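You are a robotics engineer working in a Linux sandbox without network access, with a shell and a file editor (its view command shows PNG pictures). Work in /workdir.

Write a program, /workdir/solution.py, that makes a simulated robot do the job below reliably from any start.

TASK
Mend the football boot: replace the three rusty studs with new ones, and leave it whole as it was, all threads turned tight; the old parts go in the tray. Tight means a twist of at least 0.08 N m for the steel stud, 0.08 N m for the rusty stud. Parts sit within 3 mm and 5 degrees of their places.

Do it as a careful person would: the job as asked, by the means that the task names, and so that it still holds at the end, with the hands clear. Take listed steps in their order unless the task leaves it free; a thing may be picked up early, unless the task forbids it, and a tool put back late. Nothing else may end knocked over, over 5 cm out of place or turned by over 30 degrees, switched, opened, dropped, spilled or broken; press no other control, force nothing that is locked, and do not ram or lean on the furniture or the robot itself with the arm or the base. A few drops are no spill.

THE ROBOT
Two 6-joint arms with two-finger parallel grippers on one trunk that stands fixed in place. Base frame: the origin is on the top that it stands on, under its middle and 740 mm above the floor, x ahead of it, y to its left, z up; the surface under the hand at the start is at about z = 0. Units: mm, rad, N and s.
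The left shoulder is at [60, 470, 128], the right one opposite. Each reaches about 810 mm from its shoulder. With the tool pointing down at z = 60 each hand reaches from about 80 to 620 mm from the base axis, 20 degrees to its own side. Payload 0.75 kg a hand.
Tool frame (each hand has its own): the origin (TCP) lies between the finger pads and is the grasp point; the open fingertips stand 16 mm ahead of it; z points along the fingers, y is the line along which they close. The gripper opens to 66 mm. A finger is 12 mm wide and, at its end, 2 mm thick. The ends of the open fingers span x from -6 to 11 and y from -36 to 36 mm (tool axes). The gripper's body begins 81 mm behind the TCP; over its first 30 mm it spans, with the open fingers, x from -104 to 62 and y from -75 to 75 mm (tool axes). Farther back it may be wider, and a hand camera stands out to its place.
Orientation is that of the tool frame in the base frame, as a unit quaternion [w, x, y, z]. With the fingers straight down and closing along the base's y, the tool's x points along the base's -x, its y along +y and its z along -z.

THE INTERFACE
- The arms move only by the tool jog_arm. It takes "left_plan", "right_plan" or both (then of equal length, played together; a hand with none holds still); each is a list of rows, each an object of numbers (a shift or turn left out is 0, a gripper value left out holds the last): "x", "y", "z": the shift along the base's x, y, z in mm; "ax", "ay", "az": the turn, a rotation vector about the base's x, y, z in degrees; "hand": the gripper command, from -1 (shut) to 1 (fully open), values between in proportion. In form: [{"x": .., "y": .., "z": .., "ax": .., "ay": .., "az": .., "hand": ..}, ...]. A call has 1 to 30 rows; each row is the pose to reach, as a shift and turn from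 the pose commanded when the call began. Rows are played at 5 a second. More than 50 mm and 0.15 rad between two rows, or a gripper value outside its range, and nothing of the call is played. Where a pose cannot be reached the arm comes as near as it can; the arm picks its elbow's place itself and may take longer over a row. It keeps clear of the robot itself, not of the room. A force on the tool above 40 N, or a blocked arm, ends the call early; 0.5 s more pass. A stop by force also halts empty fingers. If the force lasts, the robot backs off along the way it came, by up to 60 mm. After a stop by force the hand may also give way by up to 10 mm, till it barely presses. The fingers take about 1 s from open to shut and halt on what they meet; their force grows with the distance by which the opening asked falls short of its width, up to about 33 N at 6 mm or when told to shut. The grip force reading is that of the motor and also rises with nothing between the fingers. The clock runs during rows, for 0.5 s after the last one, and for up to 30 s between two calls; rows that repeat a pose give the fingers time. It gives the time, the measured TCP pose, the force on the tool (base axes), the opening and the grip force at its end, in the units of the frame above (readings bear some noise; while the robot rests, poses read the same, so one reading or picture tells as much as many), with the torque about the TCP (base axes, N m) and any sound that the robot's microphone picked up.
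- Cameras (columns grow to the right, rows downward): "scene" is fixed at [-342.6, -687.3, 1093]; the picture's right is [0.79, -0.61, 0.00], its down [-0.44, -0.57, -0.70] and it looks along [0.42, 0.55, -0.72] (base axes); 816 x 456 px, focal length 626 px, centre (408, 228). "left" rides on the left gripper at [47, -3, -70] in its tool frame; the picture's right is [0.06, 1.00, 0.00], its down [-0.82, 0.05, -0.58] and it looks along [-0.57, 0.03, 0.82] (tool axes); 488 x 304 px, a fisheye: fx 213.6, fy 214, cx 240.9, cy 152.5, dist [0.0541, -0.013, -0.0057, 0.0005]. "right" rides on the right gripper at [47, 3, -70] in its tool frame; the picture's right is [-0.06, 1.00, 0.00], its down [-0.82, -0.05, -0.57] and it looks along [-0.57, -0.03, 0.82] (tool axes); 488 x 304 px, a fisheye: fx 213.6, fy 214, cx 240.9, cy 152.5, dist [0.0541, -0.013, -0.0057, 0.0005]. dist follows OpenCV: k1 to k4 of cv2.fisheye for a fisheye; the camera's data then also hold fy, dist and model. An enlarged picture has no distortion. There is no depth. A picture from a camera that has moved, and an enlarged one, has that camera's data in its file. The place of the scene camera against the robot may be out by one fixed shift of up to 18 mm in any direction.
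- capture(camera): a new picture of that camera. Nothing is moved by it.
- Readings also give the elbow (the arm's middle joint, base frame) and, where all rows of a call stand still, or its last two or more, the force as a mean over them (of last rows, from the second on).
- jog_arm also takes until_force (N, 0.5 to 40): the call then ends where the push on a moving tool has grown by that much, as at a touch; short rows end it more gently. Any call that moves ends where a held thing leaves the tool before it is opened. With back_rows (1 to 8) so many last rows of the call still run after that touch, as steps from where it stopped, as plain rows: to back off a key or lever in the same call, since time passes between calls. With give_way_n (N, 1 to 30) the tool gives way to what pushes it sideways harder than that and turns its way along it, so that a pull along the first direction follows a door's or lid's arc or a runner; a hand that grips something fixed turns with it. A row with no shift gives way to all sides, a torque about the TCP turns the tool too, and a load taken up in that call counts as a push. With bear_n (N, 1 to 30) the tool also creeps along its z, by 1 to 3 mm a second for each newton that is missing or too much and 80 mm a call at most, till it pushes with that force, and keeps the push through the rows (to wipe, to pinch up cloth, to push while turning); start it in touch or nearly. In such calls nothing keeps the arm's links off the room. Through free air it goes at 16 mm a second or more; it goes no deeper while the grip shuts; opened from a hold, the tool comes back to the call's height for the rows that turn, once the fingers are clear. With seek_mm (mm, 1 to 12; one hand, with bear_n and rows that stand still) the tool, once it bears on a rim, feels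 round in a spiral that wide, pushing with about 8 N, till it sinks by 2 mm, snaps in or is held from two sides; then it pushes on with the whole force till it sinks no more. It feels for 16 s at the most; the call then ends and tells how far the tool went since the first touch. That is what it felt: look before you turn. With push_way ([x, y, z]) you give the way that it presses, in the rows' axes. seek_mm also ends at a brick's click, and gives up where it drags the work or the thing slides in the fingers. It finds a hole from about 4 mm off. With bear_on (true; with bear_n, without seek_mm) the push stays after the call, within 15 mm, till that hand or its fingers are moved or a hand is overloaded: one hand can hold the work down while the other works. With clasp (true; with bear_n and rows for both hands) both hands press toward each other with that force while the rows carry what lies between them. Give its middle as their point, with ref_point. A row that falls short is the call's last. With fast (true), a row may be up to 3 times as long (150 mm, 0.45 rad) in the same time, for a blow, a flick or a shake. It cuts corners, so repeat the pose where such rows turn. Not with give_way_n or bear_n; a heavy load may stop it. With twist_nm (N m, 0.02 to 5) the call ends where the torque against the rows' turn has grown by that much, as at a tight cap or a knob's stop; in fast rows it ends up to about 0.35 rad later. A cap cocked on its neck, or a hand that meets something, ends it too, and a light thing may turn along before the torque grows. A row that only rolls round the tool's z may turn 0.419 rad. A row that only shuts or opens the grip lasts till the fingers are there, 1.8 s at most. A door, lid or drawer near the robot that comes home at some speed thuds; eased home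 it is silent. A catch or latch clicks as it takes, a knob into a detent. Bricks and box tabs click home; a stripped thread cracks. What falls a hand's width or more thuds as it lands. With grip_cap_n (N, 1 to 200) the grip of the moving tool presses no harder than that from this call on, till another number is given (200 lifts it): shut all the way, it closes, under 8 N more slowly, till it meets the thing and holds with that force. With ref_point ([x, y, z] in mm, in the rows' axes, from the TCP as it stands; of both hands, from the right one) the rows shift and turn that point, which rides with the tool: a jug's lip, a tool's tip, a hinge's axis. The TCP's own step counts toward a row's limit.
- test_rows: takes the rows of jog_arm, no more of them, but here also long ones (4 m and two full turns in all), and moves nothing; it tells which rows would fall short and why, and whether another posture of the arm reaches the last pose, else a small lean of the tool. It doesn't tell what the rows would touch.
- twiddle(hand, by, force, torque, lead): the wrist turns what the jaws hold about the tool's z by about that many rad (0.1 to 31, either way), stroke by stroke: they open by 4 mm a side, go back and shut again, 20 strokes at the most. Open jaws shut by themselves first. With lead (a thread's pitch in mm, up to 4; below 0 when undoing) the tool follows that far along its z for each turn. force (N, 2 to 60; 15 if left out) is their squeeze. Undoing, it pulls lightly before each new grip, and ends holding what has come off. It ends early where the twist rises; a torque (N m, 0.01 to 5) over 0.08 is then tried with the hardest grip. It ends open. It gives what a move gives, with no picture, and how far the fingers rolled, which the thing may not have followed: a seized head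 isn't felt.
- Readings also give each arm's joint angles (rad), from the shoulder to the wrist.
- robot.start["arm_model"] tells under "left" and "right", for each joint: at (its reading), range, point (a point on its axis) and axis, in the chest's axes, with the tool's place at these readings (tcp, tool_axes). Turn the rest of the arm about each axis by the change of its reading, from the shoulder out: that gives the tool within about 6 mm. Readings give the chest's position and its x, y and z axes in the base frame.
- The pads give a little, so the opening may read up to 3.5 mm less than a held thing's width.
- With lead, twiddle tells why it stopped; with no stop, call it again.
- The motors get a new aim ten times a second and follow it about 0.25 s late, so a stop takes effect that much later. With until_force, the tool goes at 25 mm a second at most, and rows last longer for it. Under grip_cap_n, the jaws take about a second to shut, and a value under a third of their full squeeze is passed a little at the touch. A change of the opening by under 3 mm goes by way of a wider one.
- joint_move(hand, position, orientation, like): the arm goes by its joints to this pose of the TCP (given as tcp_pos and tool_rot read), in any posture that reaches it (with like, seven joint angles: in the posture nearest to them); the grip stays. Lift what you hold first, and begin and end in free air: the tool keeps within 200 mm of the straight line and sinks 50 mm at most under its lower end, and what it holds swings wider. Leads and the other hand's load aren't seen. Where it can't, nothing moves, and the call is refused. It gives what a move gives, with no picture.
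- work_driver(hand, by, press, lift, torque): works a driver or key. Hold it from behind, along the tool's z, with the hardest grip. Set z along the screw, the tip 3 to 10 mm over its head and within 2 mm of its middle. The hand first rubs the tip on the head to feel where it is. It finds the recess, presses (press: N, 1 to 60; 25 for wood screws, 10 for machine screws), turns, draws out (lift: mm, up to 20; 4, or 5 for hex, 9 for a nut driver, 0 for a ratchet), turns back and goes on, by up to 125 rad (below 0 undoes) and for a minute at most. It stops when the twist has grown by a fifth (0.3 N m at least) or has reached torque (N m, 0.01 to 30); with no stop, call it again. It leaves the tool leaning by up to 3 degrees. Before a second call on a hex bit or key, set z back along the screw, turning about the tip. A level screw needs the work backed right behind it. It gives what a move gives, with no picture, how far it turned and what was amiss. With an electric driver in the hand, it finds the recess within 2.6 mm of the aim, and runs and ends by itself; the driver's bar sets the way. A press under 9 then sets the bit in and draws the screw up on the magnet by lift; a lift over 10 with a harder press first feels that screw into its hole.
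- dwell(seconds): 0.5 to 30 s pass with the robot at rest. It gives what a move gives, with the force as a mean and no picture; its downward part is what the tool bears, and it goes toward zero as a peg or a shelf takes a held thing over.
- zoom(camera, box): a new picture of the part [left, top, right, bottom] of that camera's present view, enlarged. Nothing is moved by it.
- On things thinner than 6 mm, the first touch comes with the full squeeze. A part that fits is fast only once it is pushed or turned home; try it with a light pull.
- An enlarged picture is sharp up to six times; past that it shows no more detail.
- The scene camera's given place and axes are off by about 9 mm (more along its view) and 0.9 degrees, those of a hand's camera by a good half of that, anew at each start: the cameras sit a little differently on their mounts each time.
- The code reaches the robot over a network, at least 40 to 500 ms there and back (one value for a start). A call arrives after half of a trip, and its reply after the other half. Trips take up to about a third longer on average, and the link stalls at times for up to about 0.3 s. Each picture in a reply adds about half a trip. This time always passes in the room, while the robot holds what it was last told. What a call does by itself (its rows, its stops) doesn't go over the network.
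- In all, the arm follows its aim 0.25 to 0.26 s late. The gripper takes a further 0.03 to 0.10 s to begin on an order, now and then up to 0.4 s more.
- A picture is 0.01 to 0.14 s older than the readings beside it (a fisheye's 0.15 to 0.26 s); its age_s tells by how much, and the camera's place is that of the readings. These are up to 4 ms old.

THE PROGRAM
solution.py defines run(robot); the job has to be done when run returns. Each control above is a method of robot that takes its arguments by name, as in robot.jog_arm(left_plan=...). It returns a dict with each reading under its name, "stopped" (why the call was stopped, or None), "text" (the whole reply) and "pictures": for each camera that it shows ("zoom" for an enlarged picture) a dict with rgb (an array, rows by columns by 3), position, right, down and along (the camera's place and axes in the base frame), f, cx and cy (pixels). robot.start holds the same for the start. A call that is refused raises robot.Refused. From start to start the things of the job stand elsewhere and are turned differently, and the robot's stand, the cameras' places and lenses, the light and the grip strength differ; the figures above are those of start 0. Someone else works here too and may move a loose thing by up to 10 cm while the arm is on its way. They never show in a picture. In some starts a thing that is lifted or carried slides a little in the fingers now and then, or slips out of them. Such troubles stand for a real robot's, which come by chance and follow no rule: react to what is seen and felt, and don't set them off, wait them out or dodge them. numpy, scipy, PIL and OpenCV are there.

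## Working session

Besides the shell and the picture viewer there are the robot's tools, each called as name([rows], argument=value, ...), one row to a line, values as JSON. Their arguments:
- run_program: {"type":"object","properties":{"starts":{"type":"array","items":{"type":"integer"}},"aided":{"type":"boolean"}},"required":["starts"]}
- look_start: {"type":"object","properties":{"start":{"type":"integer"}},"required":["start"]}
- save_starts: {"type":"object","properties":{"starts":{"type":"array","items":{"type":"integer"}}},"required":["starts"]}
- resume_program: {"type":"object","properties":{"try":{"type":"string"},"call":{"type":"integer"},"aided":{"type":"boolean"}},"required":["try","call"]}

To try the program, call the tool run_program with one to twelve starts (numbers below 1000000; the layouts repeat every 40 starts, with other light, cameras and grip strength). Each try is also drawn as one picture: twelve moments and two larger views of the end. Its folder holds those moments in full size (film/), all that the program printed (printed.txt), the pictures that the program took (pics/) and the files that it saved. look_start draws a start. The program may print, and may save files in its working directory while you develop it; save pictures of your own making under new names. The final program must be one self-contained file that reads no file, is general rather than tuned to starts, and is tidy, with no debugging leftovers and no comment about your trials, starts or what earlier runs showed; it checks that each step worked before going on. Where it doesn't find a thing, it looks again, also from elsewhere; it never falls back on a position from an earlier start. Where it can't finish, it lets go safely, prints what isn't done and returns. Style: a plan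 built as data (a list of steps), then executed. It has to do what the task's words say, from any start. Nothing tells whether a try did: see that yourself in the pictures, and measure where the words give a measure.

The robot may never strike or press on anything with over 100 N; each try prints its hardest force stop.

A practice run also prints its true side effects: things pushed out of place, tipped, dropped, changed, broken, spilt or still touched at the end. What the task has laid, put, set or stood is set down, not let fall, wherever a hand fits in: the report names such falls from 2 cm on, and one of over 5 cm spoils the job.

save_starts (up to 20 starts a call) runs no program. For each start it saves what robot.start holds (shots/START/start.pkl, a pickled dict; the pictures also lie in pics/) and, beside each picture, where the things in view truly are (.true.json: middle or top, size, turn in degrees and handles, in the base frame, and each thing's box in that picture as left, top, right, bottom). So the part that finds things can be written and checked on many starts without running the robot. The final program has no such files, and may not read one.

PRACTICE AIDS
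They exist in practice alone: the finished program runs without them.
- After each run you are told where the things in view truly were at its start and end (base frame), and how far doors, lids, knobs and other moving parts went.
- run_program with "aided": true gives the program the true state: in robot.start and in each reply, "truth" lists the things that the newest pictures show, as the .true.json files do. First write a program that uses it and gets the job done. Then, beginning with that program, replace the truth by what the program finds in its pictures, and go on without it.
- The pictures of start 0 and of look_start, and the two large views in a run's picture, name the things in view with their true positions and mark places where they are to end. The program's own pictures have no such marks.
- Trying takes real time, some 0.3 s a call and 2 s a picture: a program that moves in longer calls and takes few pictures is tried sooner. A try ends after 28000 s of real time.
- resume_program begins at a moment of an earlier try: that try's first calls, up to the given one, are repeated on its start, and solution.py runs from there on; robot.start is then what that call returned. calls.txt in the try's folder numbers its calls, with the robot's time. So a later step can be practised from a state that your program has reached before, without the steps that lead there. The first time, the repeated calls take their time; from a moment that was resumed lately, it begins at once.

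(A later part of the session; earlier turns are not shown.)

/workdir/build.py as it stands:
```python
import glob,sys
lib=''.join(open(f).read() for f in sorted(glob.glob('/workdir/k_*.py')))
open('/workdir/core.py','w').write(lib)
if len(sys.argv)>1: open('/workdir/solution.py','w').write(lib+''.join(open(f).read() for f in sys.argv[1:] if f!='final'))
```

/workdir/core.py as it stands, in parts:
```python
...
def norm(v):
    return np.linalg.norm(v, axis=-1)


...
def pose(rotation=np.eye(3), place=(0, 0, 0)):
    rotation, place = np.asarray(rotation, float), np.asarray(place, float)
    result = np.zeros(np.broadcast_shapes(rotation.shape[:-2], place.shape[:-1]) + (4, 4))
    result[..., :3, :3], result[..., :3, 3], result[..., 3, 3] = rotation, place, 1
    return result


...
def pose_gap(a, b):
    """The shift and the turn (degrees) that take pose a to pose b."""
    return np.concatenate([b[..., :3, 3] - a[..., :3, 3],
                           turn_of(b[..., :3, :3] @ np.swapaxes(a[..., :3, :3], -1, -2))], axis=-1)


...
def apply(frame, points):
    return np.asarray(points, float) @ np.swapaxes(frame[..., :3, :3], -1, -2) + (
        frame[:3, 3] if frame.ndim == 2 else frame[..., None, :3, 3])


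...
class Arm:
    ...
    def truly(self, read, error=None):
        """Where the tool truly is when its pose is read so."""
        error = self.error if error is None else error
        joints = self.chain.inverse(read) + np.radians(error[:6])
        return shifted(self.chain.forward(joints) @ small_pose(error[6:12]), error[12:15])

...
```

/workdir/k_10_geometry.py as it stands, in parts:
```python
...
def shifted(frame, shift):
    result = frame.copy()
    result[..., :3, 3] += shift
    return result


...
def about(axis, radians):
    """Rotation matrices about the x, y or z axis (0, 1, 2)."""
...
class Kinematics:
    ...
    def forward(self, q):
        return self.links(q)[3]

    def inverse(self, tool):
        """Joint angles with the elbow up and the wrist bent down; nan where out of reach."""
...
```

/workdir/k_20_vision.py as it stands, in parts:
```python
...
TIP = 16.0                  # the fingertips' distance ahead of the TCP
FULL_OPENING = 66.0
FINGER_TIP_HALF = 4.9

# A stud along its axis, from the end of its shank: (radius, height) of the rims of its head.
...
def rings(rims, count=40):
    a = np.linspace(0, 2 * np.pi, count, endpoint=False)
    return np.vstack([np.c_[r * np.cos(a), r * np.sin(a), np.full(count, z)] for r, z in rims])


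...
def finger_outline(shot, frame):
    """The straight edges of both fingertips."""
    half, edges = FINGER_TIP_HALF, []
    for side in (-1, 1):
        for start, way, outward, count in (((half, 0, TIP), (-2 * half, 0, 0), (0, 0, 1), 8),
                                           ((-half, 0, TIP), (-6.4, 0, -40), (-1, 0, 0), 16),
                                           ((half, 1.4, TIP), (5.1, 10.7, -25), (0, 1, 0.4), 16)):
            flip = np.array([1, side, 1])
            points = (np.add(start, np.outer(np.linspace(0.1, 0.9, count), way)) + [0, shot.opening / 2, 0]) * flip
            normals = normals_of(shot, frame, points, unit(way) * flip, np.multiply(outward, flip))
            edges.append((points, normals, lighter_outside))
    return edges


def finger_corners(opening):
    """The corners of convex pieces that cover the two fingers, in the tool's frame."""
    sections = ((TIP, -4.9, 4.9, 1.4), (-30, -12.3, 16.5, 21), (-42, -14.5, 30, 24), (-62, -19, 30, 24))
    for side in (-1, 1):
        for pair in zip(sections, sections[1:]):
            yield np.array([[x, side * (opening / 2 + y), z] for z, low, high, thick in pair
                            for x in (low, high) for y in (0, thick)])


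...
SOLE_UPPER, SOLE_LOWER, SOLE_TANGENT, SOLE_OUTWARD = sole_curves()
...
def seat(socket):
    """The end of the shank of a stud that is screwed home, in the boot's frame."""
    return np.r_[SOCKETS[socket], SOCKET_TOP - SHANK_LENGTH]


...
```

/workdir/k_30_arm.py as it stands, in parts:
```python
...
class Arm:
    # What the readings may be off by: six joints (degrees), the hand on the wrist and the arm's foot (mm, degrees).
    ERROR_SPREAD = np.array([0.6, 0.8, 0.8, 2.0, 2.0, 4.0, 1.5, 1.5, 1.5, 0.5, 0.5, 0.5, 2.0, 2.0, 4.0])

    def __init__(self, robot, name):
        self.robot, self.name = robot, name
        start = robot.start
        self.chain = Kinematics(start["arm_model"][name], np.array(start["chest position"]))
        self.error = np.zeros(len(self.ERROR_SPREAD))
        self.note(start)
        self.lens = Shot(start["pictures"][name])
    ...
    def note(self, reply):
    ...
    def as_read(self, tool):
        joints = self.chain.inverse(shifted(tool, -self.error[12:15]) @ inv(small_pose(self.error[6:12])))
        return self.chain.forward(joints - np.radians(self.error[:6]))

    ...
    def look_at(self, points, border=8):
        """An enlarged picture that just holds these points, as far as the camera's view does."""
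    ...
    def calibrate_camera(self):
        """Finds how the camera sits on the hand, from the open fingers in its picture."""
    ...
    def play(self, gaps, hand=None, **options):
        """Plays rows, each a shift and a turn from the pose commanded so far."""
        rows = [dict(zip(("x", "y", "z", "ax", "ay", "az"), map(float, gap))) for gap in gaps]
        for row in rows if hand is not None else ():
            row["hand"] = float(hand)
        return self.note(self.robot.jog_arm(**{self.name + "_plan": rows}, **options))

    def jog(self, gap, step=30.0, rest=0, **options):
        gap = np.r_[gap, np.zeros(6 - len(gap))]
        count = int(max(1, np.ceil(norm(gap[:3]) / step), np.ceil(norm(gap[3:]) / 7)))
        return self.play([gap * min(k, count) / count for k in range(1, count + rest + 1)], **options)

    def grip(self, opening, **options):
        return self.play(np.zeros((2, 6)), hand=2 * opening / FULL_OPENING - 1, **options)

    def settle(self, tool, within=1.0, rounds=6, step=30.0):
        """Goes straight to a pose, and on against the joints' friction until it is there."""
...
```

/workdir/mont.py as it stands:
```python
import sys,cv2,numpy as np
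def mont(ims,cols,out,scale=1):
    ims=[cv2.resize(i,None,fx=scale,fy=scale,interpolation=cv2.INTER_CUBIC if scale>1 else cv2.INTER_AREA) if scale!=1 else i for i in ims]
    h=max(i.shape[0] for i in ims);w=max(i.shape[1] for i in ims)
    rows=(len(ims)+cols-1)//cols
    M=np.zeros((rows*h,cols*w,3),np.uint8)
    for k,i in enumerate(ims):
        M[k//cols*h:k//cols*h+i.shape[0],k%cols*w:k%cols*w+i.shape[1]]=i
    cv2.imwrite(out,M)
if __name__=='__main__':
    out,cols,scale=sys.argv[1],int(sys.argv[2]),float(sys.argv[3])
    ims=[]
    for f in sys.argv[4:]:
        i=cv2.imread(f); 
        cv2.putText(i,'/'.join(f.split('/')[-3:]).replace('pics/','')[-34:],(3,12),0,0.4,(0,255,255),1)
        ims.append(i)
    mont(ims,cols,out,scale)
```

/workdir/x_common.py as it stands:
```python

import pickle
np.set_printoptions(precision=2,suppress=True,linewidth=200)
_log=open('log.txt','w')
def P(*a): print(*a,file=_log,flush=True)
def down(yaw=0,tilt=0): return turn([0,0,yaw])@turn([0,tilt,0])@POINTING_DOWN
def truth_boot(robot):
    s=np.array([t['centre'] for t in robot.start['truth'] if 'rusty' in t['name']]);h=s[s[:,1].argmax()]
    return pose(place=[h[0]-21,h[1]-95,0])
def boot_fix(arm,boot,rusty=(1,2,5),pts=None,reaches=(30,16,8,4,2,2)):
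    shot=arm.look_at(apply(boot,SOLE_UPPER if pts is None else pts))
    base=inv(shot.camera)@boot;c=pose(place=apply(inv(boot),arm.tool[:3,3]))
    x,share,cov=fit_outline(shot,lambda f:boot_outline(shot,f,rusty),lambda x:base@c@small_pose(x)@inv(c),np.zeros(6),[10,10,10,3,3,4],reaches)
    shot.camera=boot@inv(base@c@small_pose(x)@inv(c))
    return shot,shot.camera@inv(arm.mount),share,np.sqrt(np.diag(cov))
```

run_program(starts=[2,3,6], aided=true)

```text
start 2: the program ran to its end; ended at 116 s after 92 calls; force stops 0; side effects: none; picture: runs/009_start2/film.png
truly, at the start (base frame, mm): steel stud middle [219.0, 110.0, 164.0], turned -90.0 degrees; steel stud middle [183.0, -385.0, 13.0], turned 41.0 degrees; steel stud middle [122.0, -163.0, 13.0], turned -22.0 degrees; steel stud middle [268.0, -25.0, 164.0], turned -90.0 degrees; steel stud middle [218.0, -80.0, 164.0], turned -90.0 degrees; steel stud middle [132.0, -79.0, 13.0], turned 132.0 degrees; rusty stud middle [261.0, 110.0, 164.0], turned -90.0 degrees; rusty stud middle [213.0, -25.0, 164.0], turned -90.0 degrees; rusty stud middle [267.0, -80.0, 164.0], turned -90.0 degrees; scrap tray top [246.0, 287.0, 4.0], turned -97.0 degrees; tray middle [246.0, 287.0, 14.0], turned -97.0 degrees; leaflet middle [462.0, -327.0, 133.0], turned -106.0 degrees
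truly, at the end (base frame, mm): steel stud middle [219.0, 110.0, 164.0], turned -90.0 degrees; steel stud middle [183.0, -385.0, 13.0], turned 41.0 degrees; steel stud middle [122.0, -163.0, 13.0], turned -22.0 degrees; steel stud middle [268.0, -25.0, 164.0], turned -90.0 degrees; steel stud middle [218.0, -80.0, 164.0], turned -90.0 degrees; steel stud middle [132.0, -79.0, 13.0], turned 132.0 degrees; rusty stud middle [261.0, 110.0, 164.0], turned -90.0 degrees; rusty stud middle [213.0, -25.0, 164.0], turned -90.0 degrees; rusty stud middle [267.0, -80.0, 164.0], turned -90.0 degrees; scrap tray top [246.0, 287.0, 4.0], turned -97.0 degrees; leaflet middle [462.0, -327.0, 133.0], turned -106.0 degrees; tray middle [246.0, 287.0, 14.0], turned -97.0 degrees

start 3: the program ran to its end; ended at 136 s after 94 calls; force stops 0; side effects: none; picture: runs/009_start3/film.png
truly, at the start (base frame, mm): steel stud middle [269.0, 110.0, 164.0], turned -90.0 degrees; steel stud middle [409.0, -55.0, 13.0], turned 55.0 degrees; steel stud middle [216.0, -61.0, 13.0], turned -85.0 degrees; steel stud middle [318.0, -25.0, 164.0], turned -90.0 degrees; steel stud middle [268.0, -80.0, 164.0], turned -90.0 degrees; steel stud middle [246.0, -370.0, 13.0], turned 126.0 degrees; rusty stud middle [311.0, 110.0, 164.0], turned -90.0 degrees; rusty stud middle [263.0, -25.0, 164.0], turned -90.0 degrees; rusty stud middle [317.0, -80.0, 164.0], turned -90.0 degrees; scrap tray top [153.0, 101.0, 4.0], turned -153.0 degrees; tray middle [153.0, 101.0, 14.0], turned -153.0 degrees; leaflet middle [570.0, -188.0, 133.0], turned -88.0 degrees
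truly, at the end (base frame, mm): steel stud middle [269.0, 110.0, 164.0], turned -90.0 degrees; steel stud middle [409.0, -55.0, 13.0], turned 55.0 degrees; steel stud middle [216.0, -61.0, 13.0], turned -85.0 degrees; steel stud middle [318.0, -25.0, 164.0], turned -90.0 degrees; steel stud middle [268.0, -80.0, 164.0], turned -90.0 degrees; steel stud middle [246.0, -370.0, 13.0], turned 126.0 degrees; rusty stud middle [311.0, 110.0, 164.0], turned -90.0 degrees; rusty stud middle [263.0, -25.0, 164.0], turned -90.0 degrees; rusty stud middle [317.0, -80.0, 164.0], turned -90.0 degrees; scrap tray top [153.0, 101.0, 4.0], turned -153.0 degrees

start 6: the program ran to its end; ended at 114 s after 99 calls; force stops 0; side effects: none; picture: runs/009_start6/film.png
truly, at the start (base frame, mm): steel stud middle [219.0, 60.0, 164.0], turned -90.0 degrees; steel stud middle [178.0, -231.0, 13.0], turned -108.0 degrees; steel stud middle [151.0, -32.0, 13.0], turned 135.0 degrees; steel stud middle [268.0, -75.0, 164.0], turned -90.0 degrees; steel stud middle [218.0, -130.0, 164.0], turned -90.0 degrees; steel stud middle [134.0, -183.0, 13.0], turned -170.0 degrees; rusty stud middle [261.0, 60.0, 164.0], turned -90.0 degrees; rusty stud middle [213.0, -75.0, 164.0], turned -90.0 degrees; rusty stud middle [267.0, -130.0, 164.0], turned -90.0 degrees; scrap tray top [302.0, 175.0, 4.0], turned 6.0 degrees; tray middle [302.0, 175.0, 14.0], turned 6.0 degrees; leaflet middle [491.0, -173.0, 133.0], turned -108.0 degrees
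truly, at the end (base frame, mm): steel stud middle [219.0, 60.0, 164.0], turned -90.0 degrees; steel stud middle [178.0, -231.0, 13.0], turned -108.0 degrees; steel stud middle [151.0, -32.0, 13.0], turned 135.0 degrees; steel stud middle [268.0, -75.0, 164.0], turned -90.0 degrees; steel stud middle [218.0, -130.0, 164.0], turned -90.0 degrees; steel stud middle [134.0, -183.0, 13.0], turned -170.0 degrees; rusty stud middle [261.0, 60.0, 164.0], turned -90.0 degrees; rusty stud middle [213.0, -75.0, 164.0], turned -90.0 degrees; rusty stud middle [267.0, -130.0, 164.0], turned -90.0 degrees; scrap tray top [302.0, 175.0, 4.0], turned 6.0 degrees; leaflet middle [491.0, -173.0, 133.0], turned -108.0 degrees; tray middle [302.0, 175.0, 14.0], turned 6.0 degrees
```

```bash
cd /workdir; cat runs/009_start2/log.txt | cut -c1-140| head -19; head -2 runs/009_start[36]/log.txt; cat > err3.py <<'E'
from core import *
import pickle,sys
np.set_printoptions(precision=2,suppress=True,linewidth=200)
for s in(2,3,6):
    class R: start=pickle.load(open(f'shots/{s}/start.pkl','rb'))
    out=pickle.load(open(f'runs/009_start{s}/err.pkl','rb'))
    for n,(m,data) in out.items():
        a=Arm(R,n);data=[d for d in data if d[3]>.6]
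        def res(e): return np.r_[np.concatenate([pose_gap(a.truly(d[0],e),d[2])*[1,1,1,3,3,3] for d in data]),e/a.ERROR_SPREAD*.3]
        r=least_squares(res,np.zeros(15),loss='soft_l1');print(s,n,len(data),r.x,r.fun[:-15].reshape(-1,6).std(0)/[1,1,1,3,3,3])
E
python3 err3.py
```

```text
left True [-3.62  3.94 -0.25 -0.05 -0.3  -0.32]
right True [-6.12 -1.61 -1.11 -0.21 -0.16  0.24]
[ 1.19  0.33  1.06 -0.01  1.75  1.19] [ 0.23 -1.83 -3.47  1.77 -2.99 -0.62] 0.91 [0.7  0.38 0.33 0.15 0.39 0.09]
[1.18 0.34 1.05 0.02 1.76 0.4 ] [ 1.36  0.76 -3.84  1.76 -3.06 -0.55] 0.88 [0.97 0.47 0.32 0.2  0.57 0.1 ]
[ 1.18  0.34  1.06  0.    1.75 -0.39] [ 3.59  1.55 -3.09  2.17 -2.87 -0.67] 0.9 [0.68 0.38 0.41 0.21 0.41 0.08]
[ 1.18  0.34  1.06  0.02  1.75 -1.18] [ 6.23  0.68 -3.46  2.13 -3.1  -0.14] 0.88 [0.74 0.48 0.31 0.25 0.46 0.1 ]
[ 1.19  0.33  1.05 -0.01  1.76  0.14] [ 2.55  1.34 -2.74  2.02 -2.86 -0.57] 0.87 [0.69 0.39 0.31 0.18 0.39 0.09]
[ 1.19  0.33  1.06 -0.01  1.76  1.97] [ 1.67 -3.85 -3.25  1.48 -2.94 -0.61] 0.86 [0.71 0.47 0.34 0.22 0.42 0.11]
[ 1.19  0.34  1.06 -0.01  1.75  2.76] [ 3.67 -4.6  -3.07  1.27 -3.37 -0.7 ] 0.85 [1.43 0.74 0.63 0.45 0.81 0.2 ]
[ 1.   -0.01  1.54  0.06  1.72 -0.24] [ 3.97  2.54 -2.1   2.73 -2.65 -1.03] 0.78 [0.41 0.24 0.48 0.1  0.23 0.06]
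[ 1.1   0.2   1.34  0.02  1.77 -0.01] [ 3.22  1.72 -2.06  2.3  -2.77 -1.1 ] 0.8 [0.37 0.18 0.38 0.11 0.26 0.06]
[ 1.05 -0.07  1.6   0.05  1.52 -0.53] [ 5.25  1.89 -3.42  2.58 -2.87 -1.14] 0.78 [0.43 0.21 0.44 0.12 0.26 0.06]
[ 1.15  0.    1.57  0.03  1.24 -0.01] [ 2.53  0.79 -4.17  2.3  -3.1  -1.3 ] 0.78 [0.54 0.22 0.32 0.14 0.33 0.09]
[ 0.98 -0.16  1.55  0.09  1.61 -0.59] [ 4.77  1.72 -4.94  2.76 -2.4  -0.6 ] 0.79 [0.72 0.31 0.64 0.15 0.29 0.06]
[ 1.14  0.19  1.13  0.05  1.71 -0.39] [ 3.86  1.37 -4.16  2.29 -2.9  -0.32] 0.89 [1.02 0.47 0.53 0.21 0.41 0.08]
[ 1.07 -0.13  1.61  0.01  1.47 -0.17] [ 4.44  1.37 -3.1   2.5  -2.75 -1.04] 0.78 [0.55 0.23 0.47 0.12 0.27 0.06]
[ 1.01 -0.03  1.66  0.23  1.31 -0.83] [ 4.19  2.07 -6.3   2.81 -2.84 -1.45] 0.71 [0.35 0.16 0.29 0.11 0.26 0.06]
[ 1.19  0.45  0.78 -0.08  2.09 -0.08] [ 1.36  1.09 -1.94  1.86 -2.75 -0.01] 0.92 [0.93 0.48 0.38 0.18 0.4  0.08]
[ 1.2   0.39  0.97 -0.01  1.78  1.2 ] [-4.96 -3.87 -1.19 -0.12  3.46  0.4 ] 0.92 [1.01 0.46 0.5  0.22 0.61 0.12]
==> runs/009_start3/log.txt <==
left True [ 0.88  0.29 -8.79 -0.02  0.1   0.36]
right True [-3.28 -3.03  4.82  0.13 -0.17  0.21]

==> runs/009_start6/log.txt <==
left True [-2.4   0.25 -4.7  -0.18 -0.1  -0.03]
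right True [-5.15  1.4  -3.22 -0.46 -0.16 -0.02]
2 left 16 [ 0.96  0.41 -0.46 -3.66  0.58 -0.28  3.    0.01  1.36  0.15  0.3   0.   -1.1  -3.63 -1.44] [0.23 0.42 0.33 0.1  0.11 0.14]
2 right 16 [-0.96  0.49 -0.31  2.93  0.95 -0.62  3.45  0.26  0.38  0.11  0.27 -0.01  1.21 -3.59  1.83] [0.26 0.39 0.56 0.16 0.13 0.09]
3 left 9 [-1.11  0.38 -1.14  0.32  4.34 -3.49  3.25 -0.05  0.88  0.04  0.32  0.05  6.75 -1.21 -1.15] [0.44 0.53 0.3  0.15 0.22 0.09]
3 right 16 [ 0.38  0.04  0.21 -0.7  -1.21  0.44  3.2  -0.14  0.97 -0.19  0.55  0.01 -1.92 -0.52  2.58] [0.36 0.4  0.97 0.14 0.22 0.1 ]
6 left 16 [ 0.17 -0.19  0.11 -0.18  0.22 -1.8   3.28 -0.27  1.35 -0.47  0.18  0.03  2.41 -0.44 -0.96] [0.51 0.54 0.96 0.28 0.18 0.46]
6 right 13 [-0.88  0.05  0.    4.28 -0.08 -0.99  3.19  0.29  0.5   0.33  0.56 -0.02  1.91 -4.96  0.5 ] [0.37 0.55 0.74 0.22 0.2  0.42]
```

```bash
cd /workdir
python3 - <<'E'
s=open('k_20_vision.py').read()
s=s.replace("FINGER_TIP_HALF = 4.9\n","FINGER_TIP = (-1.8, 8.0)     # a fingertip's extent along the tool's x\n")
s=s.replace("half, edges = FINGER_TIP_HALF, []","(low, high), edges = FINGER_TIP, []")
s=s.replace("(((half, 0, TIP), (-2 * half, 0, 0)","(((high, 0, TIP), (low - high, 0, 0)").replace("((-half, 0, TIP), (-6.4, 0, -40)","((low, 0, TIP), (-6.8, 0, -40)").replace("((half, 1.4, TIP), (5.1, 10.7, -25)","((high, 1.4, TIP), (4.9, 10.7, -25)")
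s=s.replace("((TIP, -4.9, 4.9, 1.4), (-30, -12.3, 16.5, 21), (-42, -14.5, 30, 24), (-62, -19, 30, 24))","((TIP, *FINGER_TIP, 1.4), (-30, -9.6, 19.6, 21), (-42, -11.7, 33, 24), (-62, -16, 33, 24))")
open('k_20_vision.py','w').write(s)
s=open('k_30_arm.py').read()
s=s.replace("[0.6, 0.8, 0.8, 2.0, 2.0, 4.0, 1.5, 1.5, 1.5, 0.5, 0.5, 0.5, 2.0, 2.0, 4.0]","[1.0, 0.7, 0.7, 3.0, 3.0, 3.0, 0.4, 0.4, 0.5, 0.3, 0.3, 0.3, 2.0, 2.0, 3.0]")
open('k_30_arm.py','w').write(s)
E
cat >> x_common.py <<'E'
def learn(a,data):
    def res(e): return np.r_[np.concatenate([pose_gap(a.truly(d[0],e),d[1])*[2,2,2,5,5,5]*d[2] for d in data]),e/a.ERROR_SPREAD]
    a.error=least_squares(res,a.error,loss='soft_l1').x
def prep(robot,n,boot):
    a=Arm(robot,n);s=-a.chain.sign;b=boot[:3,3]
    a.settle(pose(down(),[300,s*470,325]),3,2);P(a.calibrate_camera(),pose_gap(a.given_mount,a.mount));a.data=[]
    for yaw,z in((90,280),(45,250),(110,240)):
        a.settle(pose(down(-s*yaw),[b[0]-10,s*max(s*b[1]+100,90),z]),3,2);fix(a,boot,w=1)
    P(a.error);return a
def fix(a,boot,w=3,**k):
    shot,tool,share,sd=boot_fix(a,boot,**k);g=pose_gap(a.tool,tool)
    if share>.5:
        a.data=[(d[0],d[1],min(d[2],1)) for d in a.data]+[(a.read,tool,w)];learn(a,a.data)
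    P('fix',g,round(share,2),sd,'left',pose_gap(a.tool,tool));return shot
def st(a,tag,boot=None):
    r=a.reply;T=a.tool
    ex=[l for l in r['text'].split('\n') if not l.startswith(('left','right','chest','time'))]
    tr=[(t['name'][0],t['centre'],t['yaw'],t['tilt']) for t in r.get('truth',[]) if 'stud' in t['name'] and norm(np.array(t['centre'])-T[:3,3])<42]
    P(tag,'t',r['time'],'tip',apply(T,[0,0,TIP]),'z',T[:3,2],'q7 %.2f'%a.joints[5],'w',a.opening,r[a.name+'_gripper_force'],'F',a.force,'M',a.moment,ex,tr)
E
cat > x_1.py <<'E'
def run(robot):
    boot=truth_boot(robot);a=prep(robot,'right',boot);S=apply(boot,seat(1))
    R=down(70)
    def at(z): return pose(R,S+[0,0,z]-R@[1,0,TIP])
    a.grip(45);a.settle(at(45),1.5);fix(a,boot,pts=SOLE_UPPER[SOLE_UPPER[:,1]<30]);a.settle(at(30),.7);st(a,'above')
    a.settle(at(8.5),.7,step=10);st(a,'down');fix(a,boot,pts=SOLE_UPPER[SOLE_UPPER[:,1]<30]);a.settle(at(8.5),.7);st(a,'down')
    a.look_at(S+rings([[25,10]]))
    a.grip(0);st(a,'shut');a.look_at(S+rings([[25,10]]))
    for i in range(6):
        a.note(robot.twiddle(hand='right',by=-12,force=30,lead=-1));a.look_at(S+rings([[25,10]]));st(a,'tw')
        if a.opening<21:break
    a.jog([0,0,15],step=5);a.look_at(S+rings([[25,10]]));st(a,'up')
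    a.jog([0,0,25],step=10);a.look_at(S+rings([[25,10]]));st(a,'up')
E
python3 build.py x_common.py x_1.py
```

```text
(no output)
```

run_program(starts=[6], aided=true)

```text
start 6: the program ran to its end; ended at 341 s after 54 calls; force stops 0; side effects: none; picture: runs/010_start6/film.png
truly, at the start (base frame, mm): steel stud middle [219.0, 60.0, 164.0], turned -90.0 degrees; steel stud middle [178.0, -231.0, 13.0], turned -108.0 degrees; steel stud middle [151.0, -32.0, 13.0], turned 135.0 degrees; steel stud middle [268.0, -75.0, 164.0], turned -90.0 degrees; steel stud middle [218.0, -130.0, 164.0], turned -90.0 degrees; steel stud middle [134.0, -183.0, 13.0], turned -170.0 degrees; rusty stud middle [261.0, 60.0, 164.0], turned -90.0 degrees; rusty stud middle [213.0, -75.0, 164.0], turned -90.0 degrees; rusty stud middle [267.0, -130.0, 164.0], turned -90.0 degrees; scrap tray top [302.0, 175.0, 4.0], turned 6.0 degrees; tray middle [302.0, 175.0, 14.0], turned 6.0 degrees; leaflet middle [491.0, -173.0, 133.0], turned -108.0 degrees
truly, at the end (base frame, mm): steel stud middle [219.0, 60.0, 164.0], turned -90.0 degrees; steel stud middle [178.0, -231.0, 13.0], turned -108.0 degrees; steel stud middle [151.0, -32.0, 13.0], turned 135.0 degrees; steel stud middle [268.0, -75.0, 164.0], turned -90.0 degrees; steel stud middle [218.0, -130.0, 164.0], turned -90.0 degrees; steel stud middle [134.0, -183.0, 13.0], turned -170.0 degrees; rusty stud middle [261.0, 60.0, 164.0], turned -90.0 degrees; rusty stud middle [213.0, -75.0, 164.0], turned -90.0 degrees; rusty stud middle [267.0, -130.0, 169.0], turned 66.0 degrees; scrap tray top [302.0, 175.0, 4.0], turned 6.0 degrees; leaflet middle [491.0, -173.0, 133.0], turned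 -108.0 degrees; tray middle [302.0, 175.0, 14.0], turned 6.0 degrees
```

```bash
cd /workdir; cat runs/010_start6/log.txt; F=(runs/010_start6/pics/*zoom*.png); python3 mont.py v/a.png 5 0.7 ${F[@]:6:10}
```

```text
True [-2.39  1.4  -3.27 -0.46 -0.   -0.02]
fix [-6.47 -0.45  0.2   1.76  3.46  1.07] 0.9 [0.86 0.35 0.43 0.15 0.37 0.08] left [ 0.   -0.06 -0.03  0.04  0.01  0.  ]
fix [ 0.15  0.22  0.4  -0.14  0.49 -0.06] 0.88 [0.76 0.49 0.43 0.25 0.41 0.13] left [ 0.06  0.09  0.23 -0.04  0.16 -0.01]
fix [ 0.17 -0.8  -0.36  0.19 -0.24 -1.03] 0.89 [0.56 0.23 0.35 0.13 0.33 0.07] left [ 0.11 -0.48 -0.2   0.08 -0.11 -0.92]
[-1.34 -0.35  0.27  4.27  0.15 -1.46  0.09  0.19  0.04  0.24  0.19 -0.01  0.01 -1.33 -1.09]
fix [-0.18 -0.94 -0.14  0.23 -0.36  0.15] 0.88 [0.52 0.3  0.32 0.26 0.44 0.16] left [-0.02 -0.1  -0.02  0.05 -0.05  0.01]
above t 25.2 tip [ 266.77 -130.7   178.24] z [-0.01 -0.01 -1.  ] q7 -0.18 w 45.1 0.0 F [-1.4 -1.6 -2.2] M [ 0.07 -0.09  0.01] [] [('r', [267.0, -130.0, 164.0], -90.0, 0)]
down t 29.9 tip [ 267.16 -128.78  158.98] z [-0. -0. -1.] q7 -0.17 w 45.1 0.1 F [-1.3 -3.1 -1. ] M [ 0.08  0.   -0.01] [] [('r', [267.0, -130.0, 164.0], -90.0, 0)]
fix [ 0.35  0.22 -0.21  0.01 -0.12 -0.2 ] 0.84 [0.22 0.16 0.24 0.24 0.37 0.13] left [ 0.06 -0.04 -0.06  0.03 -0.08 -0.02]
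down t 34.7 tip [ 268.03 -128.21  159.4 ] z [ 0.  0. -1.] q7 -0.18 w 45.1 0.1 F [ 0.2  2.5 -0.7] M [-0.02 -0.01 -0.01] [] [('r', [267.0, -130.0, 164.0], -90.0, 0)]
shut t 36.2 tip [ 267.1  -129.03  159.75] z [-0. -0. -1.] q7 -0.18 w 17.7 32.7 F [0.4 1.2 0.1] M [ 0.07 -0.12  0.02] [] [('r', [267.0, -130.0, 164.0], -90.0, 0)]
tw t 106.5 tip [ 267.29 -129.61  157.33] z [ 0.  0. -1.] q7 0.44 w 28.4 0.0 F [ 0.6  0.3 -0.1] M [ 0.   -0.03  0.  ] ['fingers rolled: -12.008', 'strokes: 7'] [('r', [267.0, -130.0, 166.0], -121.0, 0)]
tw t 156.6 tip [ 265.81 -130.33  159.54] z [-0.01  0.   -1.  ] q7 -2.11 w 28.4 0.1 F [ 0.5  0.7 -0.2] M [-0.03 -0.01 -0.01] ['fingers rolled: -12.008', 'strokes: 5'] [('r', [267.0, -130.0, 167.0], -149.0, 0)]
tw t 217.6 tip [ 266.32 -130.44  162.06] z [-0.01  0.   -1.  ] q7 -1.52 w 28.4 0.0 F [ 0.5  0.1 -0.3] M [-0.01  0.01  0.02] ['fingers rolled: -12.008', 'strokes: 5'] [('r', [267.0, -130.0, 169.0], -180.0, 0)]
tw t 278.2 tip [ 267.38 -129.5   169.21] z [-0.01  0.   -1.  ] q7 -0.94 w 28.4 0.0 F [0.7 1.6 1.4] M [-0.05  0.01  0.01] ['fingers rolled: -12.008', 'strokes: 5'] [('r', [267.0, -130.0, 169.0], 148.0, 0)]
tw t 337.9 tip [ 266.84 -129.97  178.18] z [-0.01 -0.   -1.  ] q7 0.48 w 11.5 32.7 F [0.2 0.4 4.5] M [ 0.12 -0.03  0.  ] ['fingers rolled: -11.17', 'strokes: 5', 'stopped: the grip shut on nothing'] [('r', [267.0, -130.0, 169.0], 66.0, 0)]
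up t 339.2 tip [ 266.08 -131.64  185.97] z [-0.01 -0.   -1.  ] q7 0.48 w 0.0 22.8 F [1.3 1.7 2.5] M [-0.08 -0.04 -0.01] ['stopped in row 3 (right hand): the held thing left the tool; the commanded pose is now the measured one'] [('r', [267.0, -130.0, 169.0], 66.0, 0)]
up t 340.5 tip [ 265.4  -133.16  204.89] z [-0.01 -0.01 -1.  ] q7 0.48 w 0.0 22.8 F [-1.6 -1.7 -1.6] M [ 0.07 -0.04  0.02] [] []
```

View /workdir/v/a.png

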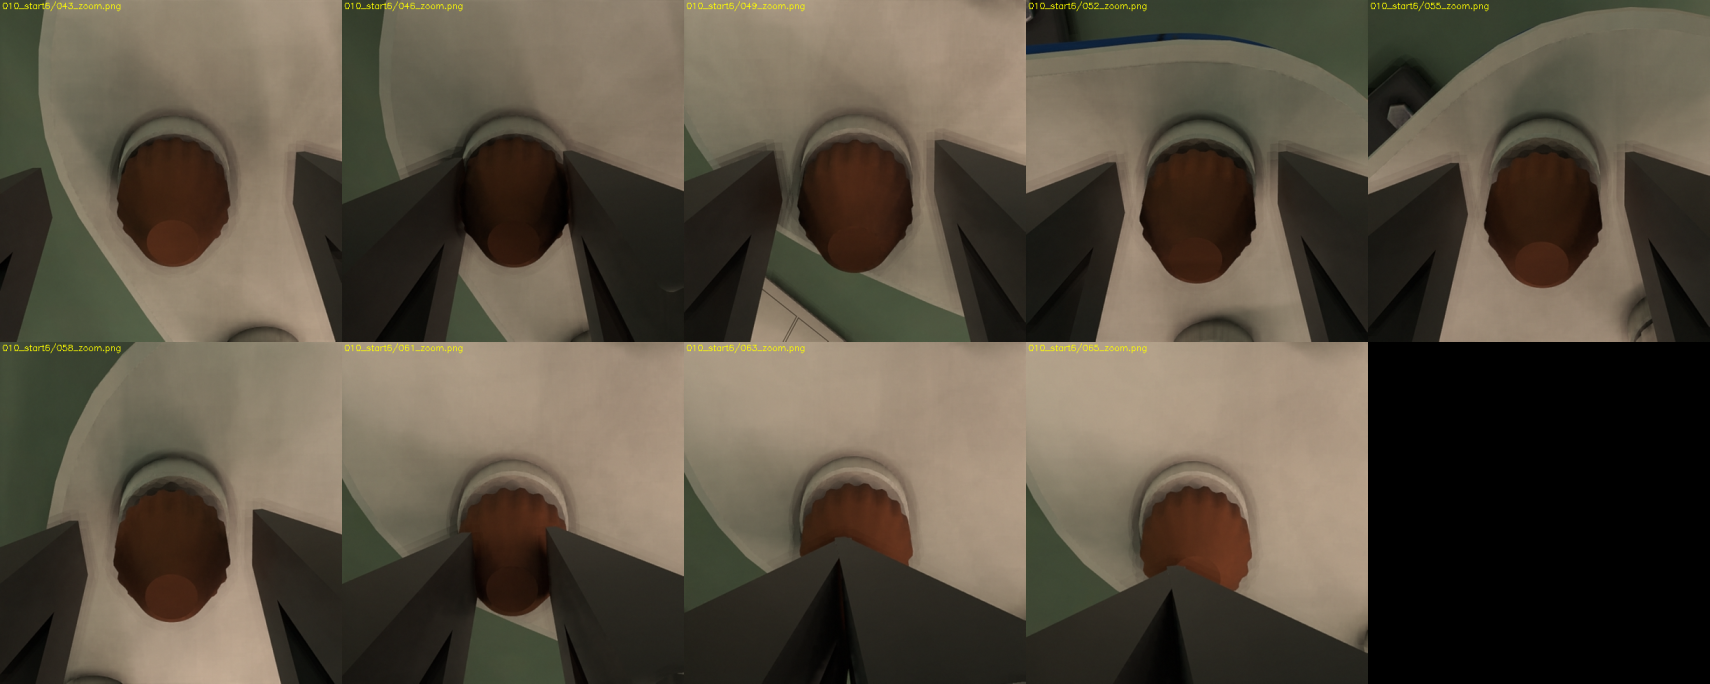

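```bash
cd /workdir
cat >> x_common.py <<'E'
def roll(a,rad,rise=0,**k):
    n=int(np.ceil(abs(rad)/.145));z=a.read[:3,2]
    return a.play([np.r_[0,0,rise,z*np.degrees(rad)]*i/n for i in range(1,n+1)],**k)
def upright(a,S,z,q7):
    T=pose(down(0),S+[0,0,z]);q=a.chain.inverse(a.as_read(shifted(T,[0,0,TIP])))
    R=down(0)@about(2,a.chain.sign*(q7-q[5]));return pose(R,S+[0,0,z]-R@[1,0,TIP])
def rollto(a,q7):
    d=q7-a.joints[5];n=int(np.ceil(abs(d)/4.2))
    for i in range(n): roll(a,a.chain.sign*d/n)
E
cat > x_1.py <<'E'
def run(robot):
    boot=truth_boot(robot);a=prep(robot,'right',boot);S=apply(boot,seat(1));toe=SOLE_UPPER[SOLE_UPPER[:,1]<30]
    a.grip(32);a.settle(upright(a,S,45,0),1.5);fix(a,boot,pts=toe);rollto(a,2.1);a.settle(upright(a,S,30,2.1),.7)
    for i in range(11):
        a.settle(upright(a,S,8.5+min(i*.53,5),2.1),1,step=10,rounds=4);a.grip(0);st(a,'shut')
        roll(a,-4.2,.53);st(a,'turned')
        if i>=8:
            a.jog([0,0,12],step=2,until_force=6);st(a,'pull')
            if a.tool[2,3]-TIP>S[2]+20: break
        a.grip(32);rollto(a,2.1)
    a.look_at(S+rings([[25,10]]));rollto(a,0)
    a.settle(upright(a,S,45,0));a.look_at(S+rings([[25,10],[25,50]]));st(a,'up');fix(a,boot,pts=toe,rusty=(2,5))
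    pickle.dump({k:v for k,v in a.__dict__.items() if k!='robot'},open('arm.pkl','wb'));P('CALL')
E
python3 build.py x_common.py x_1.py; sed -i "s/pickle.dump({k:v for k,v in a.__dict__.items() if k!='robot'}/pickle.dump({k:a.__dict__[k] for k in ('error','mount','data')}/" x_1.py;  python3 build.py x_common.py x_1.py
```

```text
(no output)
```

run_program(starts=[6], aided=true)

```text
start 6: the program ran to its end; ended at 202 s after 96 calls; force stops 0; side effects: rusty stud is still touched; picture: runs/011_start6/film.png
truly, at the start (base frame, mm): steel stud middle [219.0, 60.0, 164.0], turned -90.0 degrees; steel stud middle [178.0, -231.0, 13.0], turned -108.0 degrees; steel stud middle [151.0, -32.0, 13.0], turned 135.0 degrees; steel stud middle [268.0, -75.0, 164.0], turned -90.0 degrees; steel stud middle [218.0, -130.0, 164.0], turned -90.0 degrees; steel stud middle [134.0, -183.0, 13.0], turned -170.0 degrees; rusty stud middle [261.0, 60.0, 164.0], turned -90.0 degrees; rusty stud middle [213.0, -75.0, 164.0], turned -90.0 degrees; rusty stud middle [267.0, -130.0, 164.0], turned -90.0 degrees; scrap tray top [302.0, 175.0, 4.0], turned 6.0 degrees; tray middle [302.0, 175.0, 14.0], turned 6.0 degrees; leaflet middle [491.0, -173.0, 133.0], turned -108.0 degrees
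truly, at the end (base frame, mm): steel stud middle [219.0, 60.0, 164.0], turned -90.0 degrees; steel stud middle [178.0, -231.0, 13.0], turned -108.0 degrees; steel stud middle [151.0, -32.0, 13.0], turned 135.0 degrees; steel stud middle [268.0, -75.0, 164.0], turned -90.0 degrees; steel stud middle [218.0, -130.0, 164.0], turned -90.0 degrees; steel stud middle [134.0, -183.0, 13.0], turned -170.0 degrees; rusty stud middle [261.0, 60.0, 164.0], turned -90.0 degrees; rusty stud middle [213.0, -75.0, 164.0], turned -90.0 degrees; rusty stud middle [267.0, -131.0, 201.0], turned 173.0 degrees; scrap tray top [302.0, 175.0, 4.0], turned 6.0 degrees; leaflet middle [491.0, -173.0, 133.0], turned -108.0 degrees; tray middle [302.0, 175.0, 14.0], turned 6.0 degrees
```

```bash
cd /workdir; tail -n +6 runs/011_start6/log.txt | sed 's/z \[[^]]*\] //' ; tail -3 runs/011_start6/calls.txt; F=(runs/011_start6/pics/*zoom*.png); python3 mont.py v/a.png 3 1 ${F[@]: -3}
```

```text
fix [-0.32  0.09 -0.26  0.01 -0.26 -0.02] 0.92 [0.61 0.48 0.36 0.45 0.54 0.38] left [-0.05  0.01 -0.04  0.   -0.02 -0.01]
shut t 34.3 tip [ 268.01 -131.7   156.62] q7 2.10 w 20.6 33.1 F [-2.1 -0.7 -0.9] M [ 0.31 -0.56  0.  ] [] [('r', [267.0, -130.0, 164.0], -90.0, 0)]
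turned t 40.4 tip [ 279.82 -138.2   157.77] q7 -1.68 w 0.2 25.4 F [-0.5  0.3 -0.3] M [-0.02 -0.05  0.  ] ['stopped in row 28 (right hand): the held thing left the tool; the commanded pose is now the measured one'] [('r', [267.0, -130.0, 164.0], 10.0, 0)]
shut t 50.6 tip [ 266.59 -129.79  160.63] q7 2.09 w 17.7 33.3 F [2.9 4.8 0.2] M [-0.06  0.01 -0.02] [] [('r', [267.0, -130.0, 164.0], -68.0, 0)]
turned t 56.9 tip [ 266.37 -129.95  161.43] q7 -2.09 w 17.7 33.1 F [3.3 5.4 0.2] M [ 0.1  -0.05 -0.04] [] [('r', [267.0, -130.0, 165.0], 171.0, 0)]
shut t 67.5 tip [ 267.75 -131.72  160.11] q7 2.10 w 17.6 32.8 F [2.7 4.8 0.6] M [-0.05  0.04  0.01] [] [('r', [267.0, -130.0, 165.0], 171.0, 0)]
turned t 73.9 tip [ 263.88 -129.84  161.25] q7 -2.08 w 17.6 33.3 F [0.6 3.8 1.8] M [-0.02  0.08 -0.07] [] [('r', [267.0, -130.0, 165.0], 53.0, 0)]
shut t 84.2 tip [ 267.42 -131.33  160.97] q7 2.10 w 17.4 33.1 F [ 1.6  3.  -0.2] M [-0.05  0.08 -0.01] [] [('r', [267.0, -130.0, 165.0], 53.0, 0)]
turned t 90.6 tip [ 264.8  -129.85  161.67] q7 -2.08 w 17.6 33.2 F [0.9 6.3 1. ] M [ 0.14 -0.03 -0.02] [] [('r', [267.0, -130.0, 166.0], -67.0, 0)]
shut t 100.8 tip [ 267.27 -130.79  161.13] q7 2.10 w 17.8 32.8 F [ 1.2  4.3 -0.2] M [-0.11 -0.01 -0.03] [] [('r', [267.0, -130.0, 166.0], -67.0, 0)]
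turned t 107.1 tip [ 265.15 -129.78  162.  ] q7 -2.08 w 17.8 33.5 F [3.1 6.5 0.8] M [ 0.17  0.07 -0.01] [] [('r', [267.0, -130.0, 166.0], 172.0, 0)]
shut t 119.0 tip [ 267.7  -131.44  162.47] q7 2.10 w 17.3 33.0 F [ 0.3  0.2 -4. ] M [-0.08 -0.02 -0.01] [] [('r', [267.0, -130.0, 166.0], 171.0, 0)]
turned t 125.3 tip [ 264.24 -130.18  163.35] q7 -2.08 w 17.6 33.0 F [0.2 3.1 1.8] M [ 0.09  0.18 -0.04] [] [('r', [267.0, -130.0, 167.0], 52.0, 0)]
shut t 135.7 tip [ 267.53 -131.65  162.94] q7 2.10 w 17.4 33.4 F [1.3 4.2 0.4] M [-0.05  0.06 -0.04] [] [('r', [267.0, -130.0, 167.0], 52.0, 0)]
turned t 142.1 tip [ 264.03 -129.95  163.71] q7 -2.08 w 17.6 33.0 F [0.9 5.8 1.7] M [ 0.01  0.08 -0.04] [] [('r', [267.0, -130.0, 167.0], -68.0, 0)]
shut t 152.4 tip [ 267.43 -131.36  162.8 ] q7 2.10 w 17.4 32.7 F [2.6 3.  0.2] M [-0.04  0.01 -0.02] [] [('r', [267.0, -130.0, 167.0], -69.0, 0)]
turned t 158.8 tip [ 264.8  -129.84  163.51] q7 -2.08 w 17.4 32.7 F [0.5 3.8 2.3] M [ 0.17 -0.08 -0.04] [] [('r', [267.0, -130.0, 168.0], 171.0, 0)]
shut t 169.2 tip [ 267.13 -130.65  163.49] q7 2.10 w 17.4 32.5 F [ 0.9  3.4 -0.3] M [-0.05  0.06  0.01] [] [('r', [267.0, -130.0, 168.0], 171.0, 0)]
turned t 175.5 tip [ 265.13 -129.57  164.47] q7 -2.08 w 17.4 32.8 F [1.6 4.6 0.5] M [0.07 0.   0.  ] [] [('r', [267.0, -130.0, 169.0], 53.0, 0)]
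pull t 176.9 tip [ 265.16 -129.62  164.44] q7 -2.08 w 17.4 33.5 F [ 0.9  0.4 -0.2] M [ 0.   -0.02 -0.01] ["stopped in row 4 (right hand): the force on the tool changed by as much as was asked; the commanded pose now lies on the row's line, as far along as the tool got"] [('r', [267.0, -130.0, 169.0], 53.0, 0)]
shut t 187.5 tip [ 267.55 -131.23  164.23] q7 2.11 w 17.5 32.8 F [2.1 4.9 0.3] M [-0.04  0.03 -0.03] [] [('r', [267.0, -130.0, 169.0], 53.0, 0)]
turned t 193.9 tip [ 264.71 -129.79  164.93] q7 -2.07 w 17.7 33.1 F [1.  4.3 2.4] M [-0.05  0.1  -0.01] [] [('r', [267.0, -130.0, 169.0], -67.0, 0)]
pull t 195.6 tip [ 266.25 -133.57  171.04] q7 -2.08 w 17.7 33.2 F [-0.6 -0.2 -2.3] M [ 0.08 -0.02  0.  ] [] [('r', [269.0, -134.0, 175.0], -67.0, 1)]
up t 201.7 tip [ 267.98 -128.99  196.63] q7 -0.00 w 17.7 32.6 F [ 0.8 -0.5 -0.7] M [ 0.06  0.01 -0.01] [] [('r', [267.0, -131.0, 201.0], 173.0, 1)]
fix [-1.02 -0.65 -0.34  0.35 -0.86  0.16] 0.82 [3.12 1.9  0.92 1.5  2.46 0.75] left [-0.36 -0.11 -0.13  0.11 -0.26  0.01]
CALL
94 201.7 s jog_arm
95 201.8 s zoom
96 201.9 s zoom
```

View /workdir/v/a.png

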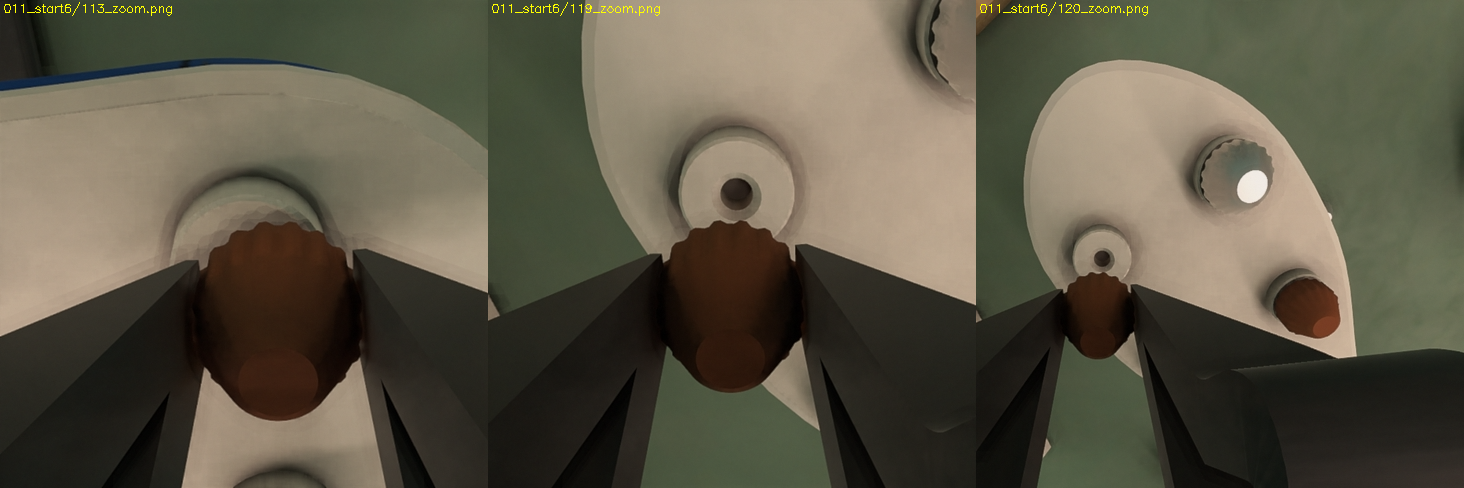

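```bash
cd /workdir
cat > x_2.py <<'E'
def run(robot):
    out=[]
    for n in('right','left'):
        a=Arm(robot,n);s=-a.chain.sign
        a.settle(pose(down(-s*70),[240,s*130,230]),3,2)
        q0=a.chain.inverse(a.read);cmd=a.chain.forward(q0);data=[]
        seq=[3,6,10,14,18,16,14,12,10,8,6,4,2,0,-4,-8,-6,-4,-2,0,2,4,6,8,12,0]
        for k in seq:
            q=q0+k*1e-3*np.array([1,1,1,2,2,2]);T=a.chain.forward(q);a.play([pose_gap(cmd,T)]);cmd=T
            data.append(np.r_[k,(a.chain.inverse(a.read)-q0)*1e3,a.force])
        P(np.round(data,1))
        for amp in([12,-10,8,-6,4,-2,0],[-12,10,-8,6,-4,2,0],[12,12,-10,-10,8,8,-6,-6,4,4,-2,-2,0],[-12,-12,10,10,-8,-8,6,6,-4,-4,2,2,0]):
            a.play([pose_gap(cmd,a.chain.forward(q0+k*1e-3*np.array([1,1,1,2,2,2]))) for k in amp]);P('dither',(a.chain.inverse(a.read)-q0)*1e3)
        a.note(robot.dwell(seconds=10));P('dwell',(a.chain.inverse(a.read)-q0)*1e3)
        a.settle(pose(down(),[300,s*470,325]),3,2)
E
python3 build.py x_common.py x_2.py
```

```text
(no output)
```

run_program(starts=[6])

```text
start 6: the program ran to its end; ended at 94 s after 67 calls; force stops 0; side effects: none; picture: runs/012_start6/film.png
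truly, at the start (base frame, mm): steel stud middle [219.0, 60.0, 164.0], turned -90.0 degrees; steel stud middle [178.0, -231.0, 13.0], turned -108.0 degrees; steel stud middle [151.0, -32.0, 13.0], turned 135.0 degrees; steel stud middle [268.0, -75.0, 164.0], turned -90.0 degrees; steel stud middle [218.0, -130.0, 164.0], turned -90.0 degrees; steel stud middle [134.0, -183.0, 13.0], turned -170.0 degrees; rusty stud middle [261.0, 60.0, 164.0], turned -90.0 degrees; rusty stud middle [213.0, -75.0, 164.0], turned -90.0 degrees; rusty stud middle [267.0, -130.0, 164.0], turned -90.0 degrees; scrap tray top [302.0, 175.0, 4.0], turned 6.0 degrees; tray middle [302.0, 175.0, 14.0], turned 6.0 degrees; leaflet middle [491.0, -173.0, 133.0], turned -108.0 degrees
truly, at the end (base frame, mm): steel stud middle [219.0, 60.0, 164.0], turned -90.0 degrees; steel stud middle [178.0, -231.0, 13.0], turned -108.0 degrees; steel stud middle [151.0, -32.0, 13.0], turned 135.0 degrees; steel stud middle [268.0, -75.0, 164.0], turned -90.0 degrees; steel stud middle [218.0, -130.0, 164.0], turned -90.0 degrees; steel stud middle [134.0, -183.0, 13.0], turned -170.0 degrees; rusty stud middle [261.0, 60.0, 164.0], turned -90.0 degrees; rusty stud middle [213.0, -75.0, 164.0], turned -90.0 degrees; rusty stud middle [267.0, -130.0, 164.0], turned -90.0 degrees; scrap tray top [302.0, 175.0, 4.0], turned 6.0 degrees; leaflet middle [491.0, -173.0, 133.0], turned -108.0 degrees; tray middle [302.0, 175.0, 14.0], turned 6.0 degrees
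```

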